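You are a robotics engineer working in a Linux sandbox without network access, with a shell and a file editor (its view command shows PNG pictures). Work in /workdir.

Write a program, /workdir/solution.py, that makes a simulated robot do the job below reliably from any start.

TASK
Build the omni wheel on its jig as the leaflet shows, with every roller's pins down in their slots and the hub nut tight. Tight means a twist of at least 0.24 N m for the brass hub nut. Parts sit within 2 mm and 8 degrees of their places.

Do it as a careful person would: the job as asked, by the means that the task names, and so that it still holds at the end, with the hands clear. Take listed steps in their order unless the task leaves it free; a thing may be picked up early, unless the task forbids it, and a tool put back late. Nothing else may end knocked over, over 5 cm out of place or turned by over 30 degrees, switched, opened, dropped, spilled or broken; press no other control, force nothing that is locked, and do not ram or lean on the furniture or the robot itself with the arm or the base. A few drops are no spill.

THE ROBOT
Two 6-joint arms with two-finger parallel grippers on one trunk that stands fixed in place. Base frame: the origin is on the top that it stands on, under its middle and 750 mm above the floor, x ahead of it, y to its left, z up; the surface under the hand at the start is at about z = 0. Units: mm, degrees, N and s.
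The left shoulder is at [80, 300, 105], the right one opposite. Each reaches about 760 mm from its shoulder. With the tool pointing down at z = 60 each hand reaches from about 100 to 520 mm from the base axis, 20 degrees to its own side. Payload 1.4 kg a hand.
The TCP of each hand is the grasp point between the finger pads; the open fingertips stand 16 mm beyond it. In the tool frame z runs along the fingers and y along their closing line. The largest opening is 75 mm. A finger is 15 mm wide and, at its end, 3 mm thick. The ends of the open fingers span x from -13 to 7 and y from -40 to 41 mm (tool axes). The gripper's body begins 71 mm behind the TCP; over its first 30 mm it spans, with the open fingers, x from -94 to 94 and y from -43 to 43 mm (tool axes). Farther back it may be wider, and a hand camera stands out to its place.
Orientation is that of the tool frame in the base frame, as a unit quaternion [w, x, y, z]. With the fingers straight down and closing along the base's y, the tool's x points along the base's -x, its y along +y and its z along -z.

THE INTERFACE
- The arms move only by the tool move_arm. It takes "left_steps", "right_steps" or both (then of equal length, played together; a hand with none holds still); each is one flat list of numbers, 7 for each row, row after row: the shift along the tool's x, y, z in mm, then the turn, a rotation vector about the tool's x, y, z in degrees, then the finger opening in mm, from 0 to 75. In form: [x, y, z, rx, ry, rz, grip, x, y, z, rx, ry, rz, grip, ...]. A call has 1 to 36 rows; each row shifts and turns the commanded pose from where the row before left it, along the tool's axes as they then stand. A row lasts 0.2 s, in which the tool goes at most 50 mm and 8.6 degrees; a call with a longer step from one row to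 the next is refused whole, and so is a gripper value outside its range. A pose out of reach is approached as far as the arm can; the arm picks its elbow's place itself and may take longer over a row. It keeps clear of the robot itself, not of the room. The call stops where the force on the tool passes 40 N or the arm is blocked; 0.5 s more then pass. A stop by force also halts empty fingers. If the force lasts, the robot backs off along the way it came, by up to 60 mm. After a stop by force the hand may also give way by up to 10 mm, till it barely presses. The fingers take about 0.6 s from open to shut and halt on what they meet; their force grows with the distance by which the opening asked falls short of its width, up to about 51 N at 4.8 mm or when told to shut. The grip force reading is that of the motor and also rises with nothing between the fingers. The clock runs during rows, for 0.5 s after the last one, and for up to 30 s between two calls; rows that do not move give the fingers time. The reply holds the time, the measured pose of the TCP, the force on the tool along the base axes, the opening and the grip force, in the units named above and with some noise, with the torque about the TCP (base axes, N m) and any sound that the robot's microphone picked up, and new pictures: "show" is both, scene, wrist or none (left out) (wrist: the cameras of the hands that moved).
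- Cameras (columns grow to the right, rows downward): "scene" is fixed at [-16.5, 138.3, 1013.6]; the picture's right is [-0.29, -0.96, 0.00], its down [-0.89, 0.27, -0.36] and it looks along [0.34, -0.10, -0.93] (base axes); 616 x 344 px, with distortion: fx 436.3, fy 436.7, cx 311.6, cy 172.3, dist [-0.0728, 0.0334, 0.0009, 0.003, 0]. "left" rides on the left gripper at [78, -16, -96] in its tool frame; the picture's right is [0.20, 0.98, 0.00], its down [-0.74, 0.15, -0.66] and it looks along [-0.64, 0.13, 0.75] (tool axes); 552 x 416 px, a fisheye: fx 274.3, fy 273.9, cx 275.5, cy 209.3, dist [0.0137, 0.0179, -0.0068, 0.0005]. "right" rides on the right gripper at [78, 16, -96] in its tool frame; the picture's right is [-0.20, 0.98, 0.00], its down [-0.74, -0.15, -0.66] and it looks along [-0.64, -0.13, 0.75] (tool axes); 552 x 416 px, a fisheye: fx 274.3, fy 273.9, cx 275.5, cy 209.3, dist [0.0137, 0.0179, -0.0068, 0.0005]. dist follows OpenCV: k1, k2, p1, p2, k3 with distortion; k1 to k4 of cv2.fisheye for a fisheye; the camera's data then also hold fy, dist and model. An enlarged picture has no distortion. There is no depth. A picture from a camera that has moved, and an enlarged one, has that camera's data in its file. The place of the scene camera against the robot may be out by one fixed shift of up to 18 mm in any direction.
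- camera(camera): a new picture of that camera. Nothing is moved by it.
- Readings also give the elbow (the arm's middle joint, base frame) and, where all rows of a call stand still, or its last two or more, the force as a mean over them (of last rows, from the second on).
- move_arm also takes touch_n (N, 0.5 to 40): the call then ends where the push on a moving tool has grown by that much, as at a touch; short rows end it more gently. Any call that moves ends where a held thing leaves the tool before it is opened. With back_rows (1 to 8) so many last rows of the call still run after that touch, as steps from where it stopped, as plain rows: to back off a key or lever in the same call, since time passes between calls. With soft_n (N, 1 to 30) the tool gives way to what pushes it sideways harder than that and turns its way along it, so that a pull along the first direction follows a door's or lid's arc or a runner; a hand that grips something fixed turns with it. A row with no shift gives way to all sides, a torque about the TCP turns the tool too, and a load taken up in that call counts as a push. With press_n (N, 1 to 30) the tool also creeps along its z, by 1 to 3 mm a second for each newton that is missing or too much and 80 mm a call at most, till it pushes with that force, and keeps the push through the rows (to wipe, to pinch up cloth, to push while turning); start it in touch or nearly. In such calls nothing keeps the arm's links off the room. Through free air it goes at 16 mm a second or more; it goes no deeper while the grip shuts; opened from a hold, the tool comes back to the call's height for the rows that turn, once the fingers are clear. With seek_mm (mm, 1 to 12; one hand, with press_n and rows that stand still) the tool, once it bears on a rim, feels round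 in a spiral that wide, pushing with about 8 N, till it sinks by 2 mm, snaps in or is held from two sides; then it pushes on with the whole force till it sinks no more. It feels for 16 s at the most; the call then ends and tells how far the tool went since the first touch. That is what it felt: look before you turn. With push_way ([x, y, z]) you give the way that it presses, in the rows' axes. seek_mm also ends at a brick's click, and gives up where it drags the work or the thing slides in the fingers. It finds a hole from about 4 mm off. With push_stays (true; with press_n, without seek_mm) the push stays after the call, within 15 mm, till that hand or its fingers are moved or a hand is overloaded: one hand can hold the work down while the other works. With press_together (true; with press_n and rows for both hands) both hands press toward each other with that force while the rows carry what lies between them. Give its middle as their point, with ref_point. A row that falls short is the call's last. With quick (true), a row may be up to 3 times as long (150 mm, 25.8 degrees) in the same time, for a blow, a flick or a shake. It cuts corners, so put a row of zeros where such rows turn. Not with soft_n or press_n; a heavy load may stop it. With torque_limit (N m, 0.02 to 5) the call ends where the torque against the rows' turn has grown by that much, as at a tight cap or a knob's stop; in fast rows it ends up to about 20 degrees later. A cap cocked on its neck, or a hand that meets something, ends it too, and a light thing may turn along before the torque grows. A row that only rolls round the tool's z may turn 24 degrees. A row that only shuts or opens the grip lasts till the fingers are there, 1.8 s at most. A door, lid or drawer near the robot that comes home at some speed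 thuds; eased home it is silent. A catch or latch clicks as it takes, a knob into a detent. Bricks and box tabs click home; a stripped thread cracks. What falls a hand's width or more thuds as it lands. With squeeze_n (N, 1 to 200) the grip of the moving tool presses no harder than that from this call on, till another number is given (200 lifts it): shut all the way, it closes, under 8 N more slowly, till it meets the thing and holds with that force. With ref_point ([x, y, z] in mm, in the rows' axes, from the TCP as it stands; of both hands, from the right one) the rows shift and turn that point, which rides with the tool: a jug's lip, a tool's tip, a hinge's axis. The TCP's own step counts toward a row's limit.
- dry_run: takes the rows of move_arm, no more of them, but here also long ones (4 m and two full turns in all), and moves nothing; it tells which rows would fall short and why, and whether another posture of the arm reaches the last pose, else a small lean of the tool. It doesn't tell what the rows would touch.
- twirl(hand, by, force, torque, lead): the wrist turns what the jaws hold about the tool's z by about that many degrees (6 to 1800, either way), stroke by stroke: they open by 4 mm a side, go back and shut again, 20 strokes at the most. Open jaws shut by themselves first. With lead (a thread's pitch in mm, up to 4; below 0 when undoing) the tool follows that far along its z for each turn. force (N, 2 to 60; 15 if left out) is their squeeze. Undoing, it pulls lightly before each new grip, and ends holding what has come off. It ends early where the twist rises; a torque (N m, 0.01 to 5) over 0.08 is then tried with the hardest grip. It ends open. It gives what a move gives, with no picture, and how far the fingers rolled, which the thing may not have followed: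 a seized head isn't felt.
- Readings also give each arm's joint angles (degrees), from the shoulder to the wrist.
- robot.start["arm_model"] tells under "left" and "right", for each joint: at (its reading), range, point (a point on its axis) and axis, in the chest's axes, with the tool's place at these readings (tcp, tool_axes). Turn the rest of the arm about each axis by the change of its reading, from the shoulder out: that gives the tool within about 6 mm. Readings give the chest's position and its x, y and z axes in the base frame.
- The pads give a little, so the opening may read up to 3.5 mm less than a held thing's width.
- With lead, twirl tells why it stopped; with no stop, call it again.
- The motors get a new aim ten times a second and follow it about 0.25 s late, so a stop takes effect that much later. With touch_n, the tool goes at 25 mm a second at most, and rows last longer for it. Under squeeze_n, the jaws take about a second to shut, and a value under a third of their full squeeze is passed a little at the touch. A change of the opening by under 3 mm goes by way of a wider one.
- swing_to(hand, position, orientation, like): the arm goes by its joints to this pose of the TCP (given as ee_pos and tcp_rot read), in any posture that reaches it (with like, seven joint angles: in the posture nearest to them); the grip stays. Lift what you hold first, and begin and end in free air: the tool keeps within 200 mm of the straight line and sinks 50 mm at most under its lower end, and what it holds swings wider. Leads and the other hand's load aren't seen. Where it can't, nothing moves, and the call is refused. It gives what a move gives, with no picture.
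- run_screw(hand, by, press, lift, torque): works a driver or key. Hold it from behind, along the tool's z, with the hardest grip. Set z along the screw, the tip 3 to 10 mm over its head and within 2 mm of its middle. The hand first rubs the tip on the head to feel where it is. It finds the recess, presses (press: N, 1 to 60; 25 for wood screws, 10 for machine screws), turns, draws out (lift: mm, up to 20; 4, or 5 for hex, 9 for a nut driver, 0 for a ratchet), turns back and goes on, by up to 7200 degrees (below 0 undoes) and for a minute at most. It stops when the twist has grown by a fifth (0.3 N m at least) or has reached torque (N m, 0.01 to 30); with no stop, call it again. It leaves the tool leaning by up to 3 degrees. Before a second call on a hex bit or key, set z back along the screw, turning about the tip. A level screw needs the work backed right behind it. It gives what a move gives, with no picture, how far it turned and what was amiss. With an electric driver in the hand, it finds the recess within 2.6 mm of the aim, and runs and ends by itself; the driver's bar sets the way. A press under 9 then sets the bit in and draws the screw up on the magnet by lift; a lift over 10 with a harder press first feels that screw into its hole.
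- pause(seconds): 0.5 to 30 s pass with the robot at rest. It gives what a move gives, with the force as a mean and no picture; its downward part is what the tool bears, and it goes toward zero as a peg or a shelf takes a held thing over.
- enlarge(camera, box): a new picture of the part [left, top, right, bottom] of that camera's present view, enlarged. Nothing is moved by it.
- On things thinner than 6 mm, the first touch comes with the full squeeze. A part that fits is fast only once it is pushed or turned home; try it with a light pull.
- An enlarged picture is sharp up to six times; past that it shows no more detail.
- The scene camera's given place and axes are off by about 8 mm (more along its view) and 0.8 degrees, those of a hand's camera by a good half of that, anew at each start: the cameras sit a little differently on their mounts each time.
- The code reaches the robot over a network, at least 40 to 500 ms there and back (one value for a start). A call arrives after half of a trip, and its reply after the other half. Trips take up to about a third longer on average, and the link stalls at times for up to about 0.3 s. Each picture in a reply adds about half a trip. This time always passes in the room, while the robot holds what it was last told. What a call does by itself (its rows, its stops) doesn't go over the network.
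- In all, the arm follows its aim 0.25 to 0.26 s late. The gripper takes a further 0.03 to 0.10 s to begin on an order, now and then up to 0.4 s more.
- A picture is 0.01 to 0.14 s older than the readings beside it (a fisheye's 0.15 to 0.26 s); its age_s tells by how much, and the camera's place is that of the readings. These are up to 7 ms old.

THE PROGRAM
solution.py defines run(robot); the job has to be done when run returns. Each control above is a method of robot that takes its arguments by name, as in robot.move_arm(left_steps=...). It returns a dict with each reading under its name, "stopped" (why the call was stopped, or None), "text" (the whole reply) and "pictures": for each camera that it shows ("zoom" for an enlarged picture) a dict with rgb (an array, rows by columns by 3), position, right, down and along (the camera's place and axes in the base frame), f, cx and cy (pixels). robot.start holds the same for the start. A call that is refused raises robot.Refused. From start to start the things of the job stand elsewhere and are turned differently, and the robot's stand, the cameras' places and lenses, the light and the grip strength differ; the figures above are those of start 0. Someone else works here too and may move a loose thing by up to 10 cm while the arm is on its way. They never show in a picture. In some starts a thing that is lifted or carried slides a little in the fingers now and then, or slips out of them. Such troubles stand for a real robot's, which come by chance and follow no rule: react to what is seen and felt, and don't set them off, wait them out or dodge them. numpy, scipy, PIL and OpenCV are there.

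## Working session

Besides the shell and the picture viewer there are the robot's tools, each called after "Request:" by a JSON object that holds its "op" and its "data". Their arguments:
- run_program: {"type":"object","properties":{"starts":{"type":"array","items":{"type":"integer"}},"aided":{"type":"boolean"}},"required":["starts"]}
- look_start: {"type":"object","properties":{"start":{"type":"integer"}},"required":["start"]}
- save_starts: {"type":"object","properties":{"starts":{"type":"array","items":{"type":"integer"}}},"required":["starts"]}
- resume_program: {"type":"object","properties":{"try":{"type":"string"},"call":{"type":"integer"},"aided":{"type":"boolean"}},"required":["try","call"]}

Start 0 reads:
t: 0.0
left_ee_pos: [398.2, 293.5, 112.4]
left_tcp_rot: [-0.005, -0.003, 1.0, -0.007]
left_wrist_force: [-0.8, 0.2, 0.3]
left_moment: [-0.01, -0.01, 0.01]
left_grip_width: 75.0
left_grip_force: 0.2
left_joint angles: [0.6, 25.3, 0.0, 76.6, 78.7, 89.2, 0.8]
left_elbow: [191.8, 298.7, 345.6]
right_ee_pos: [398.7, -293.9, 120.9]
right_tcp_rot: [-0.01, 0.004, 1.0, 0.007]
right_wrist_force: [-0.4, 0.0, 0.0]
right_moment: [-0.02, -0.04, 0.01]
right_grip_width: 75.0
right_grip_force: 0.1
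right_joint angles: [0.5, 25.9, 0.0, 73.7, 81.4, 89.2, 0.9]
right_elbow: [193.4, -299.6, 345.1]
chest position: [0.1, -0.0, 105.0]
chest axes: [[1.0, 0.0, 0.0], [0.0, 1.0, 0.0], [0.0, 0.0, 1.0]]
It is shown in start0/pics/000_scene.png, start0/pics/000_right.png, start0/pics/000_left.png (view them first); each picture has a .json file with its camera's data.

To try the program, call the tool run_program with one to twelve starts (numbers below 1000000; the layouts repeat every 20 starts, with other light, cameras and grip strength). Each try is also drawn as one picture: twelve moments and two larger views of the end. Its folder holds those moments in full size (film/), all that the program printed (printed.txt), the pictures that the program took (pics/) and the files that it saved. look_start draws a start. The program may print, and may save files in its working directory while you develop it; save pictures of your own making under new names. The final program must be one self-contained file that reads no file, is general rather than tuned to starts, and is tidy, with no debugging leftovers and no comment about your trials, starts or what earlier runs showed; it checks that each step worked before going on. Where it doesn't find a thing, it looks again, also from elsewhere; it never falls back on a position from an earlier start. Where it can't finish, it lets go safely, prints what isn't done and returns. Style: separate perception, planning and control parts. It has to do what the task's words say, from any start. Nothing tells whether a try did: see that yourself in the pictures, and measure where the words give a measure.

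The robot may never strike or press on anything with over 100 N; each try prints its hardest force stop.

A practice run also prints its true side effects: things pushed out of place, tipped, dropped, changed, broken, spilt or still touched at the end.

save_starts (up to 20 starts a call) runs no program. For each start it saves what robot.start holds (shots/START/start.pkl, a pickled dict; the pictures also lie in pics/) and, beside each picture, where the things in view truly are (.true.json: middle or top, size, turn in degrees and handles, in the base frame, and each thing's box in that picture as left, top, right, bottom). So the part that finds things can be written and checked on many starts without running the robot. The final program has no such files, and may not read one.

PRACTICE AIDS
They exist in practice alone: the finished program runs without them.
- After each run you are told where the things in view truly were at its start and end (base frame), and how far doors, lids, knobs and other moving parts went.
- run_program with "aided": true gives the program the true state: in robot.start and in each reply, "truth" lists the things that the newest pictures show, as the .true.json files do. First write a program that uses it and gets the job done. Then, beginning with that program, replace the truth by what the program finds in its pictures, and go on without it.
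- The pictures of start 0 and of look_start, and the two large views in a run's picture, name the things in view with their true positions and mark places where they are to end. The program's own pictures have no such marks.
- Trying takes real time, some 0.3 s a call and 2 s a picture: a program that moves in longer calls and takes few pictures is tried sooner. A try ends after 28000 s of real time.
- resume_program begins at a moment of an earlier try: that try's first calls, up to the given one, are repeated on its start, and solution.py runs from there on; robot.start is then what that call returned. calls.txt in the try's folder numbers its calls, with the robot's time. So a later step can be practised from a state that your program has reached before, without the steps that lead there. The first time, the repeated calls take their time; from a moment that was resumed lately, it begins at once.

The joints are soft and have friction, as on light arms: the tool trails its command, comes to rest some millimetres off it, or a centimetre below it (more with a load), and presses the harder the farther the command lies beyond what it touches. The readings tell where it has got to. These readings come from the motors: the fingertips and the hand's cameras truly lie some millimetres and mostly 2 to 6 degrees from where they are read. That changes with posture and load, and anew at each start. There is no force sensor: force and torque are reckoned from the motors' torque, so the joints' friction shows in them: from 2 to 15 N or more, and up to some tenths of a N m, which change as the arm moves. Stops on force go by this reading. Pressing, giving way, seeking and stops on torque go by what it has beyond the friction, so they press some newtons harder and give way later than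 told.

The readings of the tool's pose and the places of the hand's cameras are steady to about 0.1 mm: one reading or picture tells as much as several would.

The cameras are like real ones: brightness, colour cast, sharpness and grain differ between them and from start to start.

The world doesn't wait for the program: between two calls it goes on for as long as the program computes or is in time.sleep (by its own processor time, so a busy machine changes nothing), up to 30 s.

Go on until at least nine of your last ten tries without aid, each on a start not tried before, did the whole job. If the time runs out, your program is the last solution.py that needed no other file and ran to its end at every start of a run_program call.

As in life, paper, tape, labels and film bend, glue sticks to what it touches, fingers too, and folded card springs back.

```bash
cd /workdir; ls -laR . | head -50; cat start0/pics/*.json; nproc; free -g; python3 -c "import cv2, scipy, numpy; print(cv2.__version__, scipy.__version__, numpy.__version__)"
```

```text
.:
total 16
drwxr-xr-x  4 agent agent 4096 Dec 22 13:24 .
drwxr-xr-x 22 root  root  4096 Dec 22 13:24 ..
drwxr-xr-x  2 agent agent 4096 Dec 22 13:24 pics
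drwxr-xr-x  3 agent agent 4096 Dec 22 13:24 start0

./pics:
total 8
drwxr-xr-x 2 agent agent 4096 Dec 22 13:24 .
drwxr-xr-x 4 agent agent 4096 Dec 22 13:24 ..

./start0:
total 12
drwxr-xr-x 3 agent agent 4096 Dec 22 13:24 .
drwxr-xr-x 4 agent agent 4096 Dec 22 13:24 ..
drwxr-xr-x 2 agent agent 4096 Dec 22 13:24 pics

./start0/pics:
total 916
drwxr-xr-x 2 agent agent   4096 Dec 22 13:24 .
drwxr-xr-x 3 agent agent   4096 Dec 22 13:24 ..
-rw-r--r-- 1 agent agent    271 Jan  1  1970 000_left.json
-rw-r--r-- 1 agent agent 307666 Jan  1  1970 000_left.png
-rw-r--r-- 1 agent agent    271 Jan  1  1970 000_right.json
-rw-r--r-- 1 agent agent 287329 Jan  1  1970 000_right.png
-rw-r--r-- 1 agent agent    273 Jan  1  1970 000_scene.json
-rw-r--r-- 1 agent agent 312061 Jan  1  1970 000_scene.png
{"position": [321.0, 277.9, 210.8], "right": [-0.2071, 0.9782, -0.0119], "down": [0.7453, 0.1657, 0.6458], "along": [0.6338, 0.1249, -0.7635], "f": 274.3, "cx": 275.5, "cy": 209.3, "fy": 273.9, "dist": [0.0137, 0.0179, -0.0068, 0.0005], "model": "fisheye", "age_s": 0.22}{"position": [322.5, -277.6, 219.5], "right": [0.2112, 0.9774, 0.0088], "down": [0.7499, -0.1677, 0.6399], "along": [0.6269, -0.1285, -0.7684], "f": 274.3, "cx": 275.5, "cy": 209.3, "fy": 273.9, "dist": [0.0137, 0.0179, -0.0068, 0.0005], "model": "fisheye", "age_s": 0.2}{"position": [-16.5, 138.3, 1013.6], "right": [-0.291, -0.9567, 0.0], "down": [-0.8937, 0.2719, -0.3569], "along": [0.3415, -0.1039, -0.9341], "f": 436.3, "cx": 311.6, "cy": 172.3, "fy": 436.7, "dist": [-0.0728, 0.0334, 0.0009, 0.003, 0], "model": "radial", "age_s": 0.112}2
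               total        used        free      shared  buff/cache   available
Mem:               3           0           3           0           0           3
Swap:              0           0           0
4.12.0 1.16.1 2.3.5
```

View /workdir/start0/pics/000_scene.png

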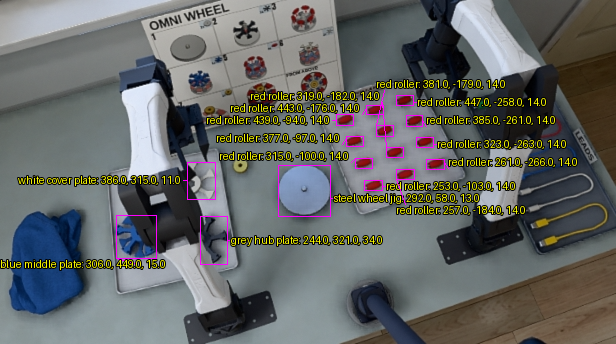

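View /workdir/start0/pics/000_right.png

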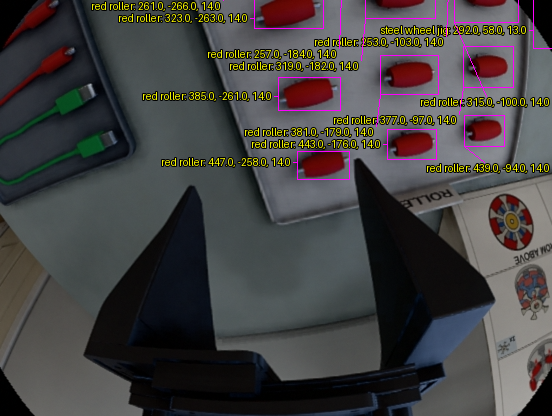

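View /workdir/start0/pics/000_left.png

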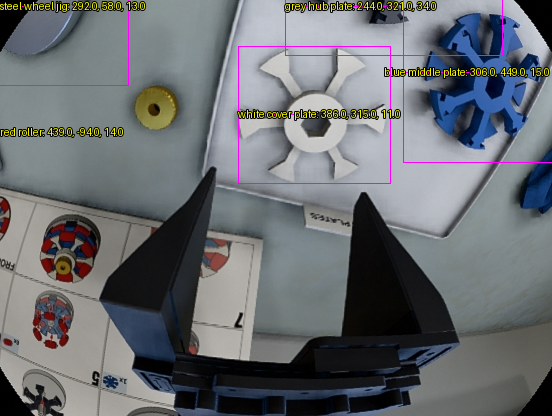

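Request:
{"op": "save_starts", "data": {"starts": [0,1,2,3,4,5,6,7,8,9,10,11,12,13,14,15,16,17,18,19]}}

```text
shots/0: start.pkl, pics/000_scene.true.json, pics/000_right.true.json, pics/000_left.true.json
shots/1: start.pkl, pics/000_scene.true.json, pics/000_right.true.json, pics/000_left.true.json
shots/2: start.pkl, pics/000_scene.true.json, pics/000_right.true.json, pics/000_left.true.json
shots/3: start.pkl, pics/000_scene.true.json, pics/000_right.true.json, pics/000_left.true.json
shots/4: start.pkl, pics/000_scene.true.json, pics/000_right.true.json, pics/000_left.true.json
shots/5: start.pkl, pics/000_scene.true.json, pics/000_right.true.json, pics/000_left.true.json
shots/6: start.pkl, pics/000_scene.true.json, pics/000_right.true.json, pics/000_left.true.json
shots/7: start.pkl, pics/000_scene.true.json, pics/000_right.true.json, pics/000_left.true.json
shots/8: start.pkl, pics/000_scene.true.json, pics/000_right.true.json, pics/000_left.true.json
shots/9: start.pkl, pics/000_scene.true.json, pics/000_right.true.json, pics/000_left.true.json
shots/10: start.pkl, pics/000_scene.true.json, pics/000_right.true.json, pics/000_left.true.json
shots/11: start.pkl, pics/000_scene.true.json, pics/000_right.true.json, pics/000_left.true.json
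shots/12: start.pkl, pics/000_scene.true.json, pics/000_right.true.json, pics/000_left.true.json
shots/13: start.pkl, pics/000_scene.true.json, pics/000_right.true.json, pics/000_left.true.json
shots/14: start.pkl, pics/000_scene.true.json, pics/000_right.true.json, pics/000_left.true.json
shots/15: start.pkl, pics/000_scene.true.json, pics/000_right.true.json, pics/000_left.true.json
shots/16: start.pkl, pics/000_scene.true.json, pics/000_right.true.json, pics/000_left.true.json
shots/17: start.pkl, pics/000_scene.true.json, pics/000_right.true.json, pics/000_left.true.json
shots/18: start.pkl, pics/000_scene.true.json, pics/000_right.true.json, pics/000_left.true.json
shots/19: start.pkl, pics/000_scene.true.json, pics/000_right.true.json, pics/000_left.true.json
```

```bash
cd /workdir; ls -R shots | head -30; cat shots/0/pics/*scene*.true.json; python3 -c "
import pickle
d=pickle.load(open('shots/0/start.pkl','rb'))
for k,v in d.items():
    if k=='pictures':
        for c,p in v.items(): print(c,{a:(b if a!='rgb' else b.shape) for a,b in p.items()})
    else: print(k,v)
"
```

```text
shots:
0
1
10
11
12
13
14
15
16
17
18
19
2
3
4
5
6
7
8
9

shots/0:
pics
start.pkl

shots/0/pics:
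000_left.json
000_left.png
000_left.true.json
{"time_s": 0.0, "things": [{"name": "steel wheel jig", "centre": [292.0, 58.0, 13.0], "size": [123.0, 123.0, 26.0], "yaw": -4.0, "tilt": 0, "foot_top_z": [0.0, 26.0], "box": [278, 165, 330, 216]}, {"name": "grey hub plate", "centre": [244.0, 321.0, 34.0], "size": [118.0, 112.0, 60.0], "yaw": -94.0, "tilt": 0, "foot_top_z": [4.0, 64.0], "box": [200, 216, 227, 264]}, {"name": "blue middle plate", "centre": [306.0, 449.0, 15.0], "size": [118.0, 118.0, 22.0], "yaw": -80.0, "tilt": 0, "foot_top_z": [4.0, 26.0], "box": [116, 215, 156, 258]}, {"name": "white cover plate", "centre": [386.0, 315.0, 11.0], "size": [112.0, 118.0, 14.0], "yaw": -104.0, "tilt": 0, "foot_top_z": [4.0, 18.0], "box": [187, 162, 215, 199]}, {"name": "red roller", "centre": [253.0, -103.0, 14.0], "size": [19.0, 19.0, 45.0], "yaw": -177.0, "tilt": 90, "foot_top_z": [4.0, 23.0], "box": [364, 180, 382, 190]}, {"name": "red roller", "centre": [257.0, -184.0, 14.0], "size": [19.0, 19.0, 45.0], "yaw": -177.0, "tilt": 90, "foot_top_z": [4.0, 23.0], "box": [396, 169, 414, 179]}, {"name": "red roller", "centre": [261.0, -266.0, 14.0], "size": [19.0, 19.0, 45.0], "yaw": -177.0, "tilt": 90, "foot_top_z": [4.0, 23.0], "box": [426, 159, 444, 169]}, {"name": "red roller", "centre": [315.0, -100.0, 14.0], "size": [19.0, 19.0, 45.0], "yaw": -177.0, "tilt": 90, "foot_top_z": [4.0, 23.0], "box": [355, 158, 372, 168]}, {"name": "red roller", "centre": [319.0, -182.0, 14.0], "size": [19.0, 19.0, 45.0], "yaw": -177.0, "tilt": 90, "foot_top_z": [4.0, 23.0], "box": [386, 147, 403, 157]}, {"name": "red roller", "centre": [323.0, -263.0, 14.0], "size": [19.0, 19.0, 45.0], "yaw": -177.0, "tilt": 90, "foot_top_z": [4.0, 23.0], "box": [416, 137, 433, 147]}, {"name": "red roller", "centre":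 [377.0, -97.0, 14.0], "size": [19.0, 19.0, 45.0], "yaw": -177.0, "tilt": 90, "foot_top_z": [4.0, 23.0], "box": [346, 136, 363, 146]}, {"name": "red roller", "centre": [381.0, -179.0, 14.0], "size": [19.0, 19.0, 45.0], "yaw": -177.0, "tilt": 90, "foot_top_z": [4.0, 23.0], "box": [376, 125, 393, 136]}, {"name": "red roller", "centre": [385.0, -261.0, 14.0], "size": [19.0, 19.0, 45.0], "yaw": -177.0, "tilt": 90, "foot_top_z": [4.0, 23.0], "box": [406, 115, 422, 126]}, {"name": "red roller", "centre": [439.0, -94.0, 14.0], "size": [19.0, 19.0, 45.0], "yaw": -177.0, "tilt": 90, "foot_top_z": [4.0, 23.0], "box": [336, 114, 353, 125]}, {"name": "red roller", "centre": [443.0, -176.0, 14.0], "size": [19.0, 19.0, 45.0], "yaw": -177.0, "tilt": 90, "foot_top_z": [4.0, 23.0], "box": [366, 105, 383, 114]}, {"name": "red roller", "centre": [447.0, -258.0, 14.0], "size": [19.0, 19.0, 45.0], "yaw": -177.0, "tilt": 90, "foot_top_z": [4.0, 23.0], "box": [396, 95, 413, 105]}]}stopped None
text t: 0.0
left_ee_pos: [398.2, 293.5, 112.4]
left_tcp_rot: [-0.005, -0.003, 1.0, -0.007]
left_wrist_force: [-0.8, 0.2, 0.3]
left_moment: [-0.01, -0.01, 0.01]
left_grip_width: 75.0
left_grip_force: 0.2
left_joint angles: [0.6, 25.3, 0.0, 76.6, 78.7, 89.2, 0.8]
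left_elbow: [191.8, 298.7, 345.6]
right_ee_pos: [398.7, -293.9, 120.9]
right_tcp_rot: [-0.01, 0.004, 1.0, 0.007]
right_wrist_force: [-0.4, 0.0, 0.0]
right_moment: [-0.02, -0.04, 0.01]
right_grip_width: 75.0
right_grip_force: 0.1
right_joint angles: [0.5, 25.9, 0.0, 73.7, 81.4, 89.2, 0.9]
right_elbow: [193.4, -299.6, 345.1]
chest position: [0.1, -0.0, 105.0]
chest axes: [[1.0, 0.0, 0.0], [0.0, 1.0, 0.0], [0.0, 0.0, 1.0]]
t 0.0
left_ee_pos [398.2, 293.5, 112.4]
left_tcp_rot [-0.005, -0.003, 1.0, -0.007]
left_wrist_force [-0.8, 0.2, 0.3]
left_moment [-0.01, -0.01, 0.01]
left_grip_width 75.0
left_grip_force 0.2
left_joint angles [0.6, 25.3, 0.0, 76.6, 78.7, 89.2, 0.8]
left_elbow [191.8, 298.7, 345.6]
right_ee_pos [398.7, -293.9, 120.9]
right_tcp_rot [-0.01, 0.004, 1.0, 0.007]
right_wrist_force [-0.4, 0.0, 0.0]
right_moment [-0.02, -0.04, 0.01]
right_grip_width 75.0
right_grip_force 0.1
right_joint angles [0.5, 25.9, 0.0, 73.7, 81.4, 89.2, 0.9]
right_elbow [193.4, -299.6, 345.1]
chest position [0.1, -0.0, 105.0]
chest axes [[1.0, 0.0, 0.0], [0.0, 1.0, 0.0], [0.0, 0.0, 1.0]]
scene {'position': array([ -16.5,  138.3, 1013.6]), 'right': array([-0.291 , -0.9567,  0.    ]), 'down': array([-0.8937,  0.2719, -0.3569]), 'along': array([ 0.3415, -0.1039, -0.9341]), 'f': 436.3, 'cx': 311.6, 'cy': 172.3, 'fy': 436.7, 'dist': array([-0.0728,  0.0334,  0.0009,  0.003 ,  0.    ]), 'model': 'radial', 'age_s': 0.112, 'rgb': (344, 616, 3)}
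right {'position': array([ 322.5, -277.6,  219.5]), 'right': array([0.2112, 0.9774, 0.0088]), 'down': array([ 0.7499, -0.1677,  0.6399]), 'along': array([ 0.6269, -0.1285, -0.7684]), 'f': 274.3, 'cx': 275.5, 'cy': 209.3, 'fy': 273.9, 'dist': array([ 0.0137,  0.0179, -0.0068,  0.0005]), 'model': 'fisheye', 'age_s': 0.2, 'rgb': (416, 552, 3)}
left {'position': array([321. , 277.9, 210.8]), 'right': array([-0.2071,  0.9782, -0.0119]), 'down': array([0.7453, 0.1657, 0.6458]), 'along': array([ 0.6338,  0.1249, -0.7635]), 'f': 274.3, 'cx': 275.5, 'cy': 209.3, 'fy': 273.9, 'dist': array([ 0.0137,  0.0179, -0.0068,  0.0005]), 'model': 'fisheye', 'age_s': 0.22, 'rgb': (416, 552, 3)}
arm_model {'left': {'at': [0.59, 25.26, 0.0, 76.59, 78.75, 89.2, 0.85], 'range': [[-148.0, 173.0], [-88.0, 118.0], [0.0, 0.0], [2.0, 175.0], [-88.0, 88.0], [2.0, 178.0], [-118.0, 118.0]], 'point': [[60.0, 300.0, -40.9], [80.0, 299.8, 0.0], [80.0, 299.8, 0.0], [192.6, 298.6, 238.8], [444.7, 296.0, 247.2], [483.4, 295.6, 172.8], [443.6, 295.5, 137.9]], 'axis': [[0.0, 0.0, -1.0], [0.0104, 0.9999, 0.0], [0.0, 0.0, 0.0], [0.0104, 0.9999, 0.0], [0.0104, 0.9999, 0.0], [0.9999, -0.0104, -0.0104], [0.0106, 0.0138, 0.9999]], 'slides': [False, False, False, False, False, False, False], 'tcp': [398.2, 293.5, 7.4], 'tool_axes': [[-0.9999, -0.0044, 0.0106], [-0.0045, 0.9999, -0.0137], [-0.0106, -0.0138, -0.9999]]}, 'right': {'at': [0.5, 25.94, 0.0, 73.74, 81.36, 89.17, 0.95], 'range': [[-148.0, 173.0], [-88.0, 118.0], [0.0, 0.0], [2.0, 175.0], [-88.0, 88.0], [2.0, 178.0], [-118.0, 118.0]], 'point': [[60.0, -300.0, -40.9], [80.0, -299.8, 0.0], [80.0, -299.8, 0.0], [195.5, -298.8, 237.4], [447.1, -296.6, 255.4], [485.2, -296.3, 180.7], [445.1, -296.1, 146.1]], 'axis': [[0.0, 0.0, 1.0], [-0.0087, 1.0, 0.0], [0.0, 0.0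, 0.0], [-0.0087, 1.0, 0.0], [-0.0087, 1.0, 0.0], [-0.9998, -0.0087, 0.0182], [-0.0184, 0.0144, -0.9997]], 'slides': [False, False, False, False, False, False, False], 'tcp': [398.7, -293.9, 15.9], 'tool_axes': [[-0.9998, 0.0078, 0.0185], [0.0081, 0.9999, 0.0142], [-0.0184, 0.0144, -0.9997]]}}
```

```bash
cd /workdir; mkdir -p v; python3 -c "
import pickle, numpy as np, cv2
for k in range(0,20,10):
  ims=[pickle.load(open(f'shots/{i}/start.pkl','rb'))['pictures']['scene']['rgb'] for i in range(k,k+10)]
  ims+= [ims[0]*0]*2
  m=np.vstack([np.hstack(ims[r*3:r*3+3]) for r in range(4)])
  cv2.imwrite(f'v/m{k}.png',m[...,::-1])
import json
for i in range(20):
  t=json.load(open(f'shots/{i}/pics/000_scene.true.json'))['things']
  for c in ('left','right'):
    for u in json.load(open(f'shots/{i}/pics/000_{c}.true.json'))['things']:
      if not any(u['centre']==w['centre'] for w in t): t.append(u)
  R=np.array([u['centre'] for u in t if 'roller' in u['name']])
  print(i,[(u['name'].split()[-2],u['centre'],u['size'],u['yaw']) for u in t if 'roller' not in u['name']],len(R),R.min(0),R.max(0),set((u['yaw'],tuple(u['size'])) for u in t if 'roller' in u['name']))
"
```

```text
0 [('wheel', [292.0, 58.0, 13.0], [123.0, 123.0, 26.0], -4.0), ('hub', [244.0, 321.0, 34.0], [118.0, 112.0, 60.0], -94.0), ('middle', [306.0, 449.0, 15.0], [118.0, 118.0, 22.0], -80.0), ('cover', [386.0, 315.0, 11.0], [112.0, 118.0, 14.0], -104.0)] 12 [ 253. -266.   14.] [447. -94.  14.] {(-177.0, (19.0, 19.0, 45.0))}
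1 [('wheel', [372.0, 83.0, 13.0], [123.0, 123.0, 26.0], 132.0), ('hub', [230.0, 356.0, 34.0], [118.0, 112.0, 60.0], -107.0), ('middle', [317.0, 467.0, 15.0], [118.0, 118.0, 22.0], -93.0), ('cover', [367.0, 319.0, 11.0], [112.0, 118.0, 14.0], -117.0)] 12 [ 263. -251.   14.] [451. -85.  14.] {(-179.0, (19.0, 19.0, 45.0))}
2 [('wheel', [171.0, 116.0, 13.0], [123.0, 123.0, 26.0], 84.0), ('hub', [276.0, 360.0, 34.0], [118.0, 112.0, 60.0], -90.0), ('middle', [271.0, 503.0, 15.0], [118.0, 118.0, 22.0], -87.0), ('cover', [340.0, 128.0, 7.0], [112.0, 118.0, 14.0], -13.0)] 12 [ 267. -207.   14.] [453. -43.  14.] {(-180.0, (19.0, 19.0, 45.0)), (180.0, (19.0, 19.0, 45.0))}
3 [('wheel', [215.0, 152.0, 13.0], [123.0, 123.0, 26.0], 174.0), ('hub', [288.0, 309.0, 34.0], [118.0, 112.0, 60.0], -90.0), ('middle', [340.0, 441.0, 15.0], [118.0, 118.0, 22.0], -76.0), ('cover', [430.0, 313.0, 11.0], [112.0, 118.0, 14.0], -100.0)] 12 [ 258. -249.   14.] [447. -81.  14.] {(179.0, (19.0, 19.0, 45.0))}
4 [('wheel', [181.0, 69.0, 13.0], [123.0, 123.0, 26.0], -178.0), ('hub', [238.0, 308.0, 34.0], [118.0, 112.0, 60.0], -101.0), ('middle', [314.0, 428.0, 15.0], [118.0, 118.0, 22.0], -87.0), ('cover', [378.0, 285.0, 11.0], [112.0, 118.0, 14.0], -111.0)] 12 [ 253. -251.   14.] [442. -84.  14.] {(179.0, (19.0, 19.0, 45.0))}
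5 [('wheel', [278.0, 130.0, 13.0], [123.0, 123.0, 26.0], 165.0), ('hub', [202.0, 360.0, 34.0], [118.0, 112.0, 60.0], -92.0), ('middle', [258.0, 491.0, 15.0], [118.0, 118.0, 22.0], -78.0), ('cover', [344.0, 360.0, 11.0], [112.0, 118.0, 14.0], -102.0)] 12 [ 200. -206.   14.] [396. -31.  14.] {(-176.0, (19.0, 19.0, 45.0))}
6 [('wheel', [233.0, 100.0, 13.0], [123.0, 123.0, 26.0], -123.0), ('hub', [253.0, 332.0, 34.0], [118.0, 112.0, 60.0], -97.0), ('middle', [322.0, 456.0, 15.0], [118.0, 118.0, 22.0], -83.0), ('cover', [394.0, 317.0, 11.0], [112.0, 118.0, 14.0], -107.0)] 12 [ 253. -233.   14.] [440. -68.  14.] {(-180.0, (19.0, 19.0, 45.0))}
7 [('wheel', [377.0, 87.0, 13.0], [123.0, 123.0, 26.0], 7.0), ('hub', [288.0, 309.0, 34.0], [118.0, 112.0, 60.0], -90.0), ('middle', [340.0, 441.0, 15.0], [118.0, 118.0, 22.0], -76.0), ('cover', [430.0, 313.0, 11.0], [112.0, 118.0, 14.0], -100.0), ('hub', [184.0, 193.0, 7.0], [36.0, 36.0, 14.0], -36.0)] 11 [ 250. -265.   14.] [441. -90.  14.] {(-177.0, (19.0, 19.0, 45.0))}
8 [('wheel', [168.0, 156.0, 13.0], [123.0, 123.0, 26.0], -83.0), ('hub', [259.0, 367.0, 34.0], [118.0, 112.0, 60.0], -93.0), ('middle', [317.0, 496.0, 15.0], [118.0, 118.0, 22.0], -79.0), ('cover', [401.0, 364.0, 11.0], [112.0, 118.0, 14.0], -103.0)] 12 [ 251. -221.   14.] [445. -48.  14.] {(177.0, (19.0, 19.0, 45.0))}
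9 [('wheel', [271.0, 62.0, 13.0], [123.0, 123.0, 26.0], 165.0), ('hub', [222.0, 312.0, 34.0], [118.0, 112.0, 60.0], -94.0), ('middle', [284.0, 439.0, 15.0], [118.0, 118.0, 22.0], -80.0), ('cover', [364.0, 305.0, 11.0], [112.0, 118.0, 14.0], -104.0), ('plates', [299.0, 372.0, 21.0], [280.0, 300.0, 41.0], -94.0)] 11 [ 217. -257.   14.] [403. -93.  21.] {(-180.0, (19.0, 19.0, 45.0)), (-90.0, (280.0, 300.0, 41.0)), (180.0, (19.0, 19.0, 45.0))}
10 [('wheel', [421.0, 56.0, 13.0], [123.0, 123.0, 26.0], 102.0), ('hub', [262.0, 306.0, 34.0], [118.0, 112.0, 60.0], -91.0), ('middle', [316.0, 437.0, 15.0], [118.0, 118.0, 22.0], -77.0), ('cover', [404.0, 308.0, 11.0], [112.0, 118.0, 14.0], -101.0)] 12 [ 267. -257.   14.] [453. -93.  14.] {(-180.0, (19.0, 19.0, 45.0)), (180.0, (19.0, 19.0, 45.0))}
11 [('wheel', [182.0, 123.0, 13.0], [123.0, 123.0, 26.0], 36.0), ('hub', [288.0, 309.0, 34.0], [118.0, 112.0, 60.0], -90.0), ('middle', [340.0, 441.0, 15.0], [118.0, 118.0, 22.0], -76.0), ('cover', [430.0, 313.0, 11.0], [112.0, 118.0, 14.0], -100.0)] 12 [ 264. -231.   14.] [452. -64.  14.] {(-179.0, (19.0, 19.0, 45.0))}
12 [('wheel', [335.0, 58.0, 13.0], [123.0, 123.0, 26.0], 76.0), ('hub', [229.0, 324.0, 34.0], [118.0, 112.0, 60.0], -107.0), ('middle', [317.0, 435.0, 15.0], [118.0, 118.0, 22.0], -93.0), ('cover', [365.0, 286.0, 11.0], [112.0, 118.0, 14.0], -117.0)] 12 [ 258. -274.   14.] [ 450. -104.   14.] {(178.0, (19.0, 19.0, 45.0))}
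13 [('wheel', [230.0, 70.0, 13.0], [123.0, 123.0, 26.0], 22.0), ('hub', [253.0, 336.0, 34.0], [118.0, 112.0, 60.0], -98.0), ('middle', [323.0, 459.0, 15.0], [118.0, 118.0, 22.0], -84.0), ('cover', [394.0, 320.0, 11.0], [112.0, 118.0, 14.0], -108.0)] 12 [ 267. -257.   14.] [453. -93.  14.] {(-180.0, (19.0, 19.0, 45.0)), (180.0, (19.0, 19.0, 45.0))}
14 [('wheel', [424.0, 46.0, 13.0], [123.0, 123.0, 26.0], -97.0), ('hub', [283.0, 261.0, 34.0], [118.0, 112.0, 60.0], -90.0), ('middle', [335.0, 393.0, 15.0], [118.0, 118.0, 22.0], -76.0), ('cover', [425.0, 265.0, 11.0], [112.0, 118.0, 14.0], -100.0)] 12 [ 252. -297.   14.] [ 447. -123.   14.] {(-177.0, (19.0, 19.0, 45.0))}
15 [('wheel', [271.0, 166.0, 13.0], [123.0, 123.0, 26.0], -7.0), ('hub', [270.0, 356.0, 34.0], [118.0, 112.0, 60.0], -94.0), ('middle', [331.0, 485.0, 15.0], [118.0, 118.0, 22.0], -80.0), ('cover', [412.0, 351.0, 11.0], [112.0, 118.0, 14.0], -104.0)] 12 [ 251. -207.   14.] [444. -36.  14.] {(-178.0, (19.0, 19.0, 45.0))}
16 [('wheel', [160.0, 109.0, 13.0], [123.0, 123.0, 26.0], 105.0), ('hub', [219.0, 316.0, 34.0], [118.0, 112.0, 60.0], -91.0), ('middle', [274.0, 446.0, 15.0], [118.0, 118.0, 22.0], -77.0), ('cover', [361.0, 316.0, 11.0], [112.0, 118.0, 14.0], -101.0)] 12 [ 211. -232.   14.] [397. -67.  14.] {(180.0, (19.0, 19.0, 45.0))}
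17 [('wheel', [178.0, 70.0, 13.0], [123.0, 123.0, 26.0], 42.0), ('hub', [273.0, 339.0, 34.0], [118.0, 112.0, 60.0], -93.0), ('middle', [331.0, 468.0, 15.0], [118.0, 118.0, 22.0], -79.0), ('cover', [405.0, 104.0, 7.0], [112.0, 118.0, 14.0], 96.0)] 12 [ 267. -257.   14.] [453. -93.  14.] {(-180.0, (19.0, 19.0, 45.0)), (180.0, (19.0, 19.0, 45.0))}
18 [('wheel', [359.0, 46.0, 13.0], [123.0, 123.0, 26.0], -82.0), ('hub', [262.0, 249.0, 34.0], [118.0, 112.0, 60.0], -90.0), ('middle', [313.0, 381.0, 15.0], [118.0, 118.0, 22.0], -76.0), ('cover', [404.0, 253.0, 11.0], [112.0, 118.0, 14.0], -100.0)] 12 [ 246. -297.   14.] [ 447. -117.   14.] {(-175.0, (19.0, 19.0, 45.0))}
19 [('wheel', [360.0, 71.0, 13.0], [123.0, 123.0, 26.0], -73.0), ('hub', [229.0, 320.0, 34.0], [118.0, 112.0, 60.0], -104.0), ('middle', [310.0, 436.0, 15.0], [118.0, 118.0, 22.0], -90.0), ('cover', [368.0, 291.0, 11.0], [112.0, 118.0, 14.0], -114.0)] 12 [ 267. -257.   14.] [453. -93.  14.] {(-180.0, (19.0, 19.0, 45.0)), (180.0, (19.0, 19.0, 45.0))}
```

View /workdir/v/m0.png

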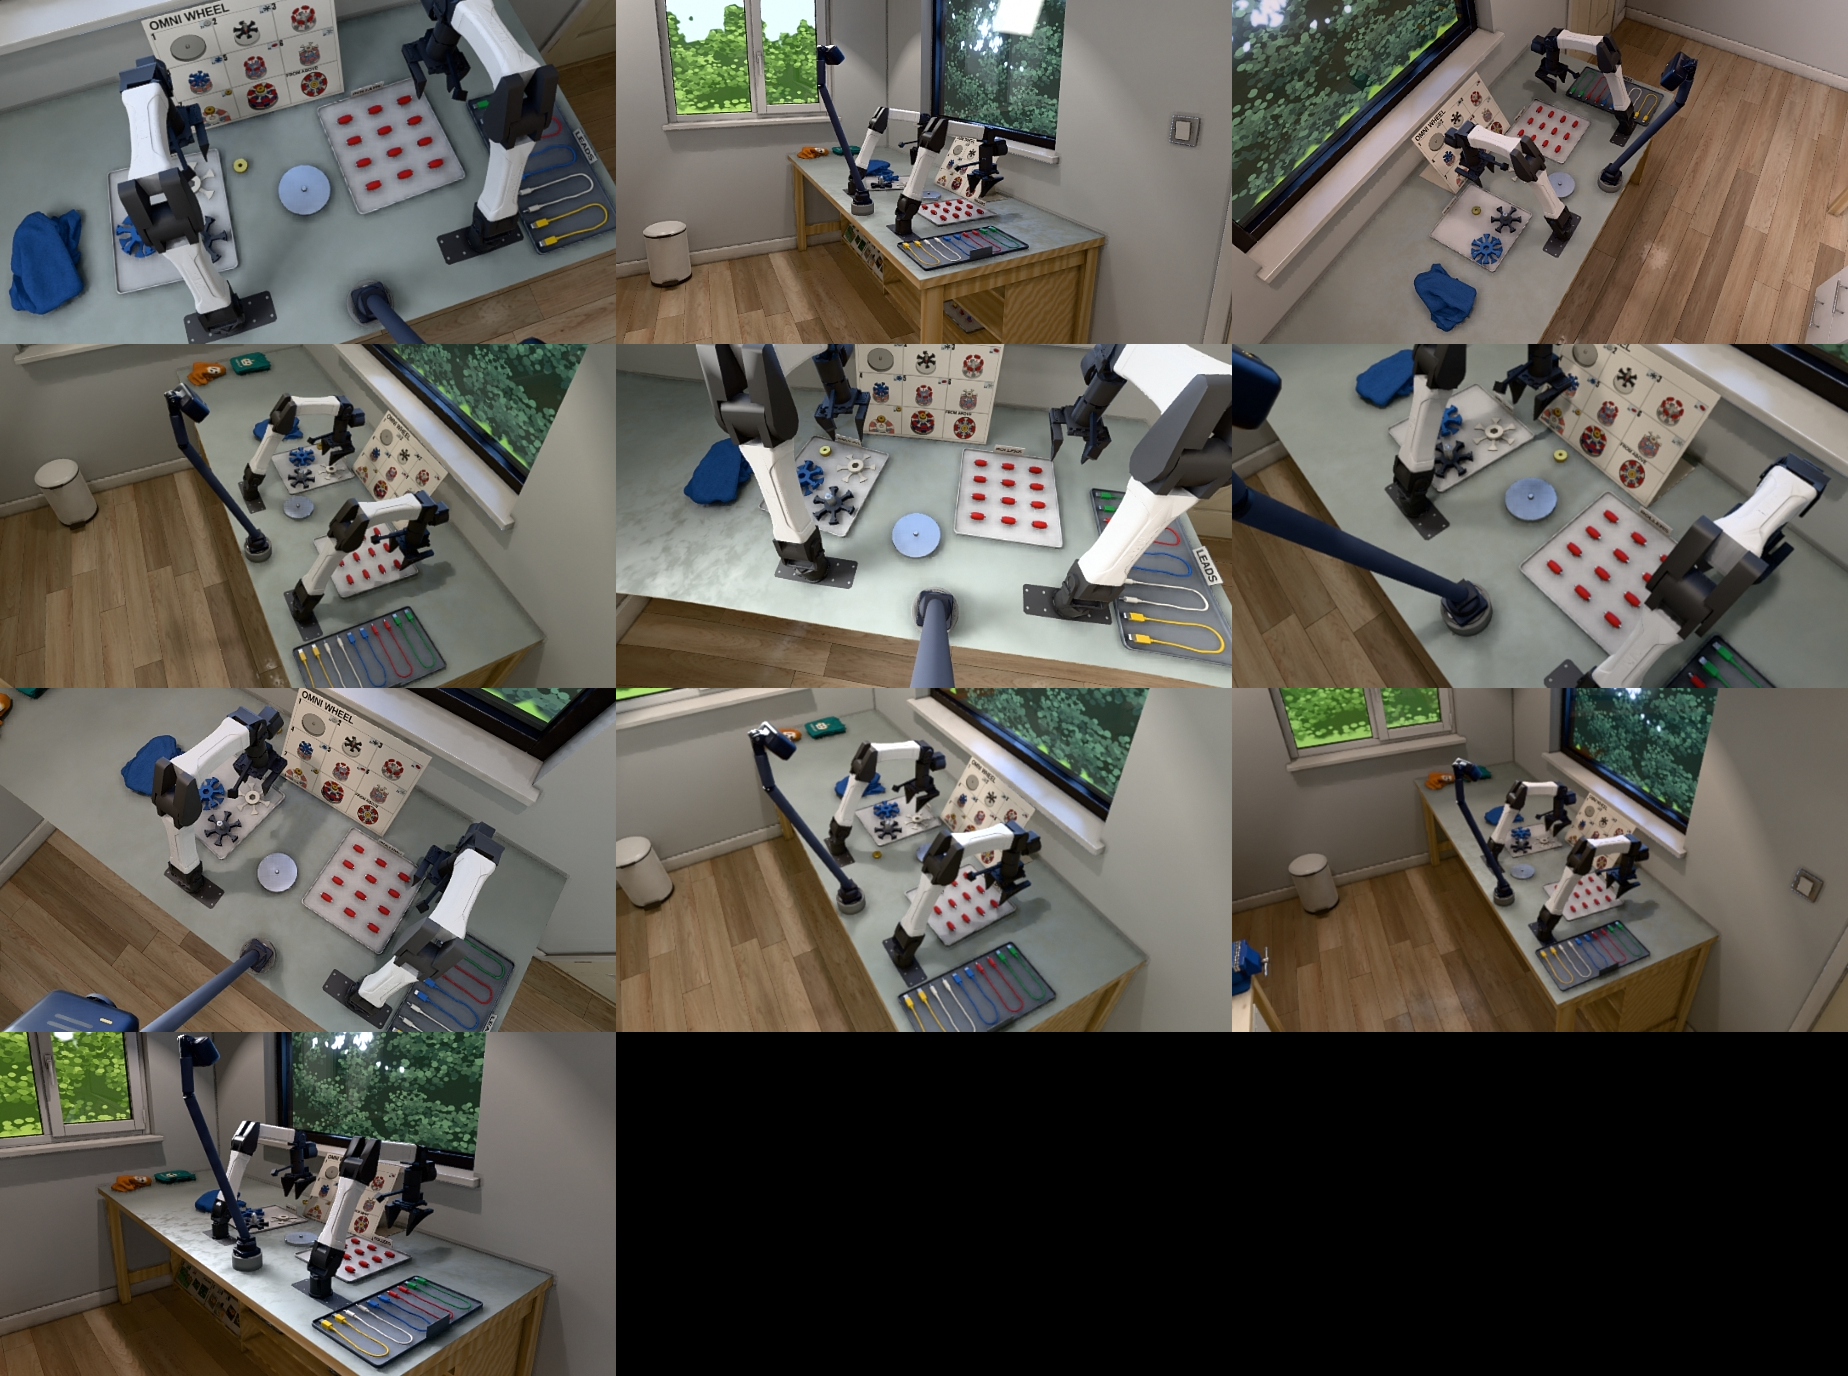

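View /workdir/v/m10.png

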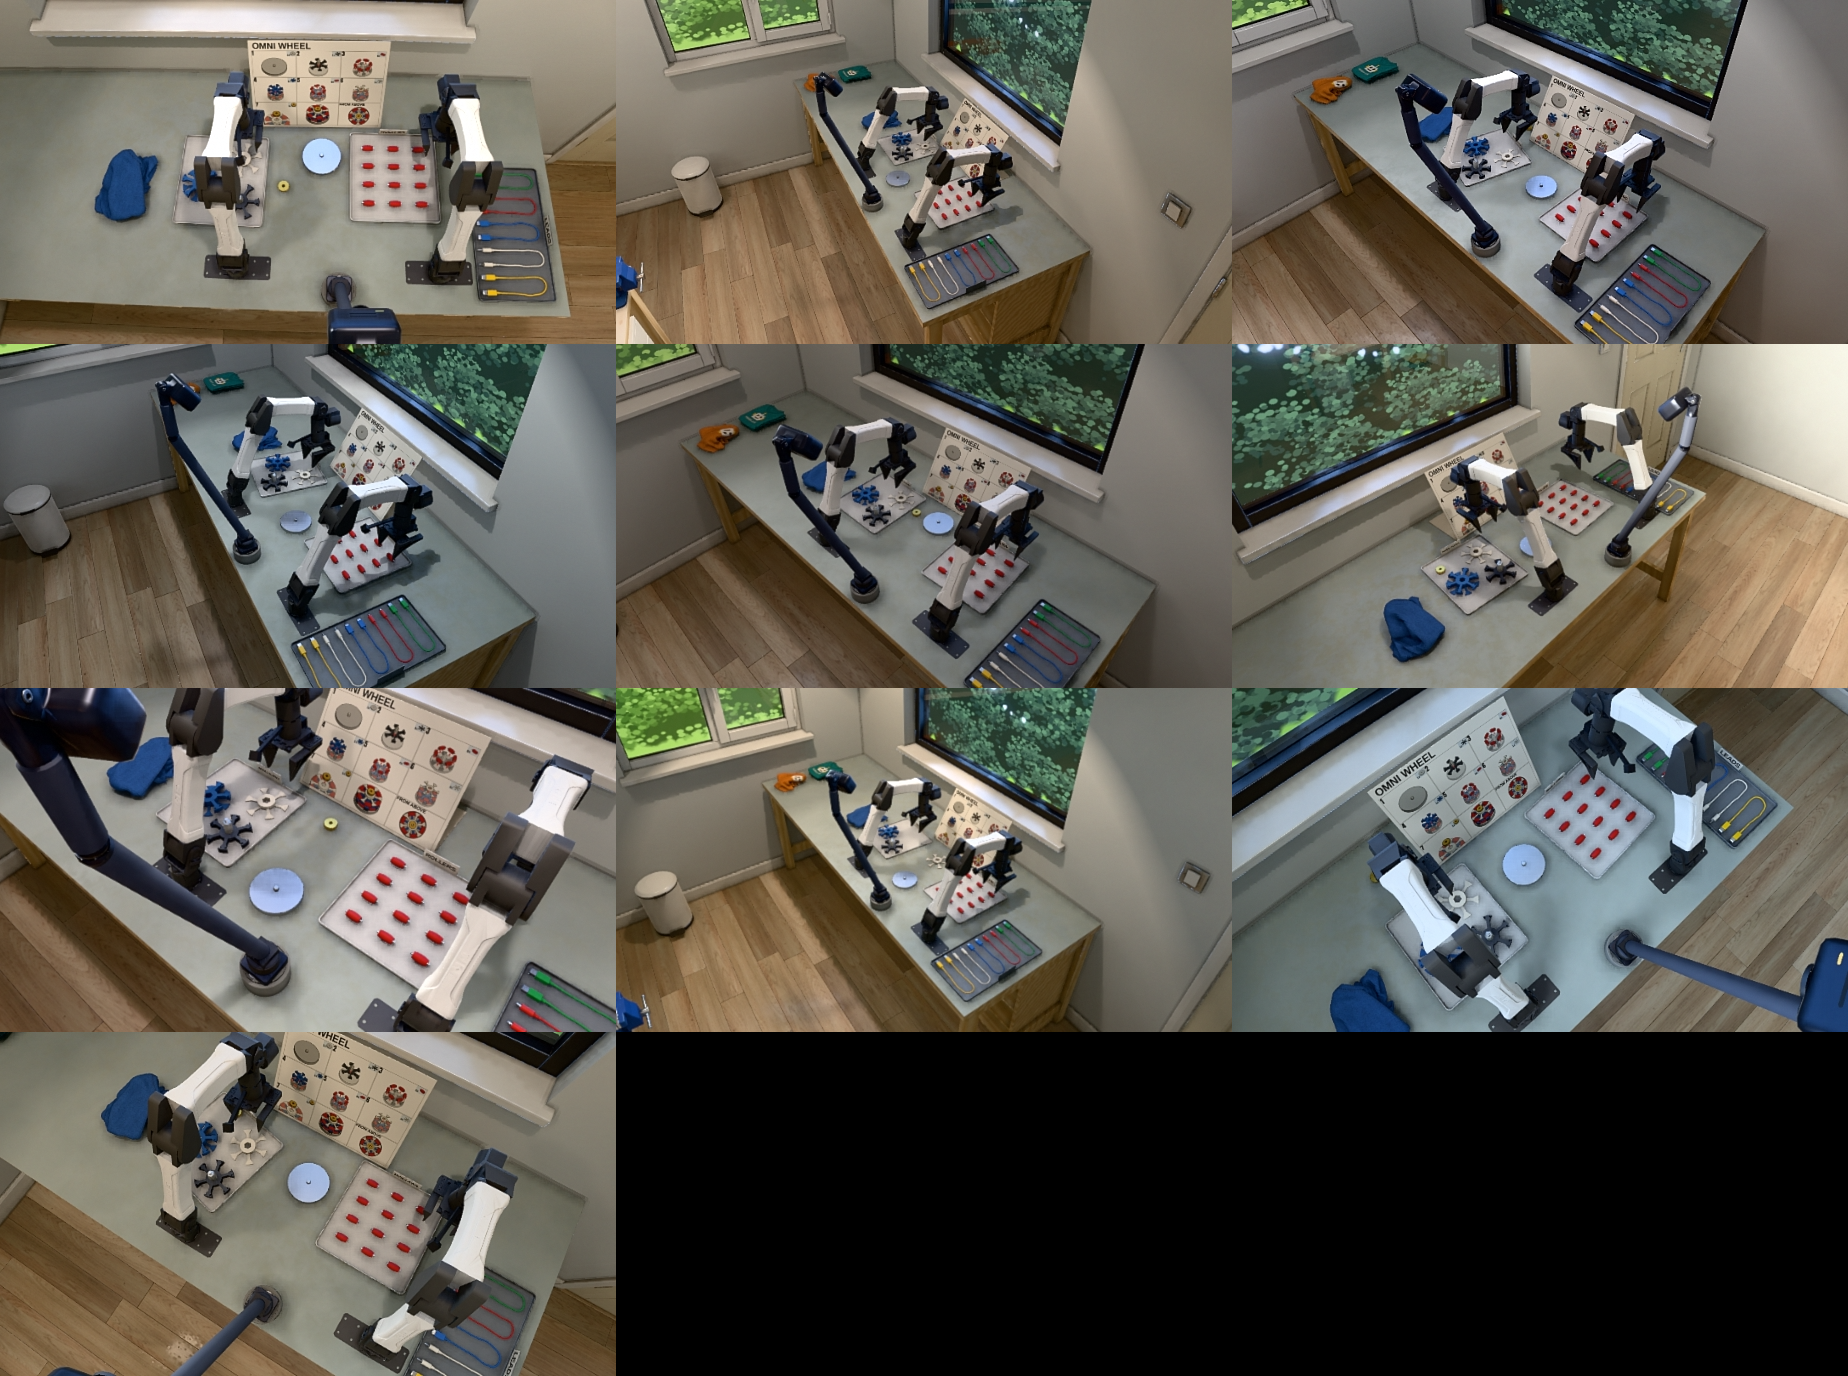

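```bash
cd /workdir; cat > solution.py <<'EOF'
import numpy as np, pickle
def run(robot):
    out=[]
    for cam,box in [('scene',[140,0,345,125]),('scene',[140,0,245,70]),('scene',[240,0,345,70]),('scene',[160,55,265,125]),('scene',[240,45,345,115]),
                    ('left',[230,30,400,200]),('left',[400,0,552,170]),('left',[110,65,200,155]),('right',[270,60,350,130]),('left',[0,190,140,416]),('right',[460,170,552,330])]:
        r=robot.enlarge(camera=cam,box=box)
        print(r['text'])
        p=r['pictures']['zoom']
        print({a:(b if a!='rgb' else b.shape) for a,b in p.items()})
        out.append(r)
    print(r.keys())
    print(robot.start.get('truth'))
    pickle.dump(out,open('out.pkl','wb'))
EOF
```

```text
(no output)
```

Request:
{"op": "run_program", "data": {"starts": [0], "aided": true}}

```text
start 0: the program ran to its end; ended at 4 s after 11 calls; force stops 0; side effects: none; picture: runs/002_start0/film.png
truly, at the start (base frame, mm): steel wheel jig middle [292.0, 58.0, 13.0], turned -4.0 degrees; grey hub plate middle [244.0, 321.0, 34.0], turned -94.0 degrees; blue middle plate middle [306.0, 449.0, 15.0], turned -80.0 degrees; white cover plate middle [386.0, 315.0, 11.0], turned -104.0 degrees; red roller middle [253.0, -103.0, 14.0], turned -177.0 degrees; red roller middle [257.0, -184.0, 14.0], turned -177.0 degrees; red roller middle [261.0, -266.0, 14.0], turned -177.0 degrees; red roller middle [315.0, -100.0, 14.0], turned -177.0 degrees; red roller middle [319.0, -182.0, 14.0], turned -177.0 degrees; red roller middle [323.0, -263.0, 14.0], turned -177.0 degrees; red roller middle [377.0, -97.0, 14.0], turned -177.0 degrees; red roller middle [381.0, -179.0, 14.0], turned -177.0 degrees; red roller middle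 [385.0, -261.0, 14.0], turned -177.0 degrees; red roller middle [439.0, -94.0, 14.0], turned -177.0 degrees; red roller middle [443.0, -176.0, 14.0], turned -177.0 degrees; red roller middle [447.0, -258.0, 14.0], turned -177.0 degrees
truly, at the end (base frame, mm): steel wheel jig middle [292.0, 58.0, 13.0], turned -4.0 degrees; grey hub plate middle [244.0, 321.0, 34.0], turned -94.0 degrees; blue middle plate middle [306.0, 449.0, 15.0], turned -80.0 degrees; white cover plate middle [386.0, 315.0, 11.0], turned -104.0 degrees; red roller middle [253.0, -103.0, 14.0], turned -177.0 degrees; red roller middle [257.0, -184.0, 14.0], turned -177.0 degrees; red roller middle [261.0, -266.0, 14.0], turned -177.0 degrees; red roller middle [315.0, -100.0, 14.0], turned -177.0 degrees; red roller middle [319.0, -182.0, 14.0], turned -177.0 degrees; red roller middle [323.0, -263.0, 14.0], turned -177.0 degrees; red roller middle [377.0, -97.0, 14.0], turned -177.0 degrees; red roller middle [381.0, -179.0, 14.0], turned -177.0 degrees; red roller middle [385.0, -261.0, 14.0], turned -177.0 degrees; red roller middle [439.0, -94.0, 14.0], turned -177.0 degrees; red roller middle [443.0, -176.0, 14.0], turned -177.0 degrees; red roller middle [447.0, -258.0, 14.0], turned -177.0 degrees
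array([ 0.7497, -0.1677,  0.6402]), 'along': array([ 0.6273, -0.1279, -0.7682]), 'f': 583.8, 'cx': -442.5, 'cy': 126.1, 'age_s': 0.186, 'rgb': (552, 552, 3)}
dict_keys(['stopped', 'text', '2.13 times; it has an f, cx and cy of its own', 'truth', 'pictures'])
[{'name': 'steel wheel jig', 'centre': [292.0, 58.0, 13.0], 'size': [123.0, 123.0, 26.0], 'yaw': -4.0, 'tilt': 0, 'foot_top_z': [0.0, 26.0]}, {'name': 'grey hub plate', 'centre': [244.0, 321.0, 34.0], 'size': [118.0, 112.0, 60.0], 'yaw': -94.0, 'tilt': 0, 'foot_top_z': [4.0, 64.0]}, {'name': 'blue middle plate', 'centre': [306.0, 449.0, 15.0], 'size': [118.0, 118.0, 22.0], 'yaw': -80.0, 'tilt': 0, 'foot_top_z': [4.0, 26.0]}, {'name': 'white cover plate', 'centre': [386.0, 315.0, 11.0], 'size': [112.0, 118.0, 14.0], 'yaw': -104.0, 'tilt': 0, 'foot_top_z': [4.0, 18.0]}, {'name': 'red roller', 'centre': [253.0, -103.0, 14.0], 'size': [19.0, 19.0, 45.0], 'yaw': -177.0, 'tilt': 90, 'foot_top_z': [4.0, 23.0]}, {'name': 'red roller', 'centre': [257.0, -184.0, 14.0], 'size': [19.0, 19.0, 45.0], 'yaw': -177.0, 'tilt': 90, 'foot_top_z': [4.0, 23.0]}, {'name': 'red roller', 'centre': [261.0, -266.0, 14.0], 'size': [19.0, 19.0, 45.0], 'yaw': -177.0, 'tilt': 90, 'foot_top_z': [4.0, 23.0]}, {'name': 'red roller', 'centre': [315.0, -100.0, 14.0], 'size': [19.0, 19.0, 45.0], 'yaw': -177.0, 'tilt': 90, 'foot_top_z': [4.0, 23.0]}, {'name': 'red roller', 'centre': [319.0, -182.0, 14.0], 'size': [19.0, 19.0, 45.0], 'yaw': -177.0, 'tilt': 90, 'foot_top_z': [4.0, 23.0]}, {'name': 'red roller', 'centre': [323.0, -263.0, 14.0], 'size': [19.0, 19.0, 45.0], 'yaw': -177.0, 'tilt': 90, 'foot_top_z': [4.0, 23.0]}, {'name': 'red roller', 'centre': [377.0, -97.0, 14.0], 'size': [19.0, 19.0, 45.0], 'yaw': -177.0, 'tilt': 90, 'foot_top_z': [4.0, 23.0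]}, {'name': 'red roller', 'centre': [381.0, -179.0, 14.0], 'size': [19.0, 19.0, 45.0], 'yaw': -177.0, 'tilt': 90, 'foot_top_z': [4.0, 23.0]}, {'name': 'red roller', 'centre': [385.0, -261.0, 14.0], 'size': [19.0, 19.0, 45.0], 'yaw': -177.0, 'tilt': 90, 'foot_top_z': [4.0, 23.0]}, {'name': 'red roller', 'centre': [439.0, -94.0, 14.0], 'size': [19.0, 19.0, 45.0], 'yaw': -177.0, 'tilt': 90, 'foot_top_z': [4.0, 23.0]}, {'name': 'red roller', 'centre': [443.0, -176.0, 14.0], 'size': [19.0, 19.0, 45.0], 'yaw': -177.0, 'tilt': 90, 'foot_top_z': [4.0, 23.0]}, {'name': 'red roller', 'centre': [447.0, -258.0, 14.0], 'size': [19.0, 19.0, 45.0], 'yaw': -177.0, 'tilt': 90, 'foot_top_z': [4.0, 23.0]}]
```

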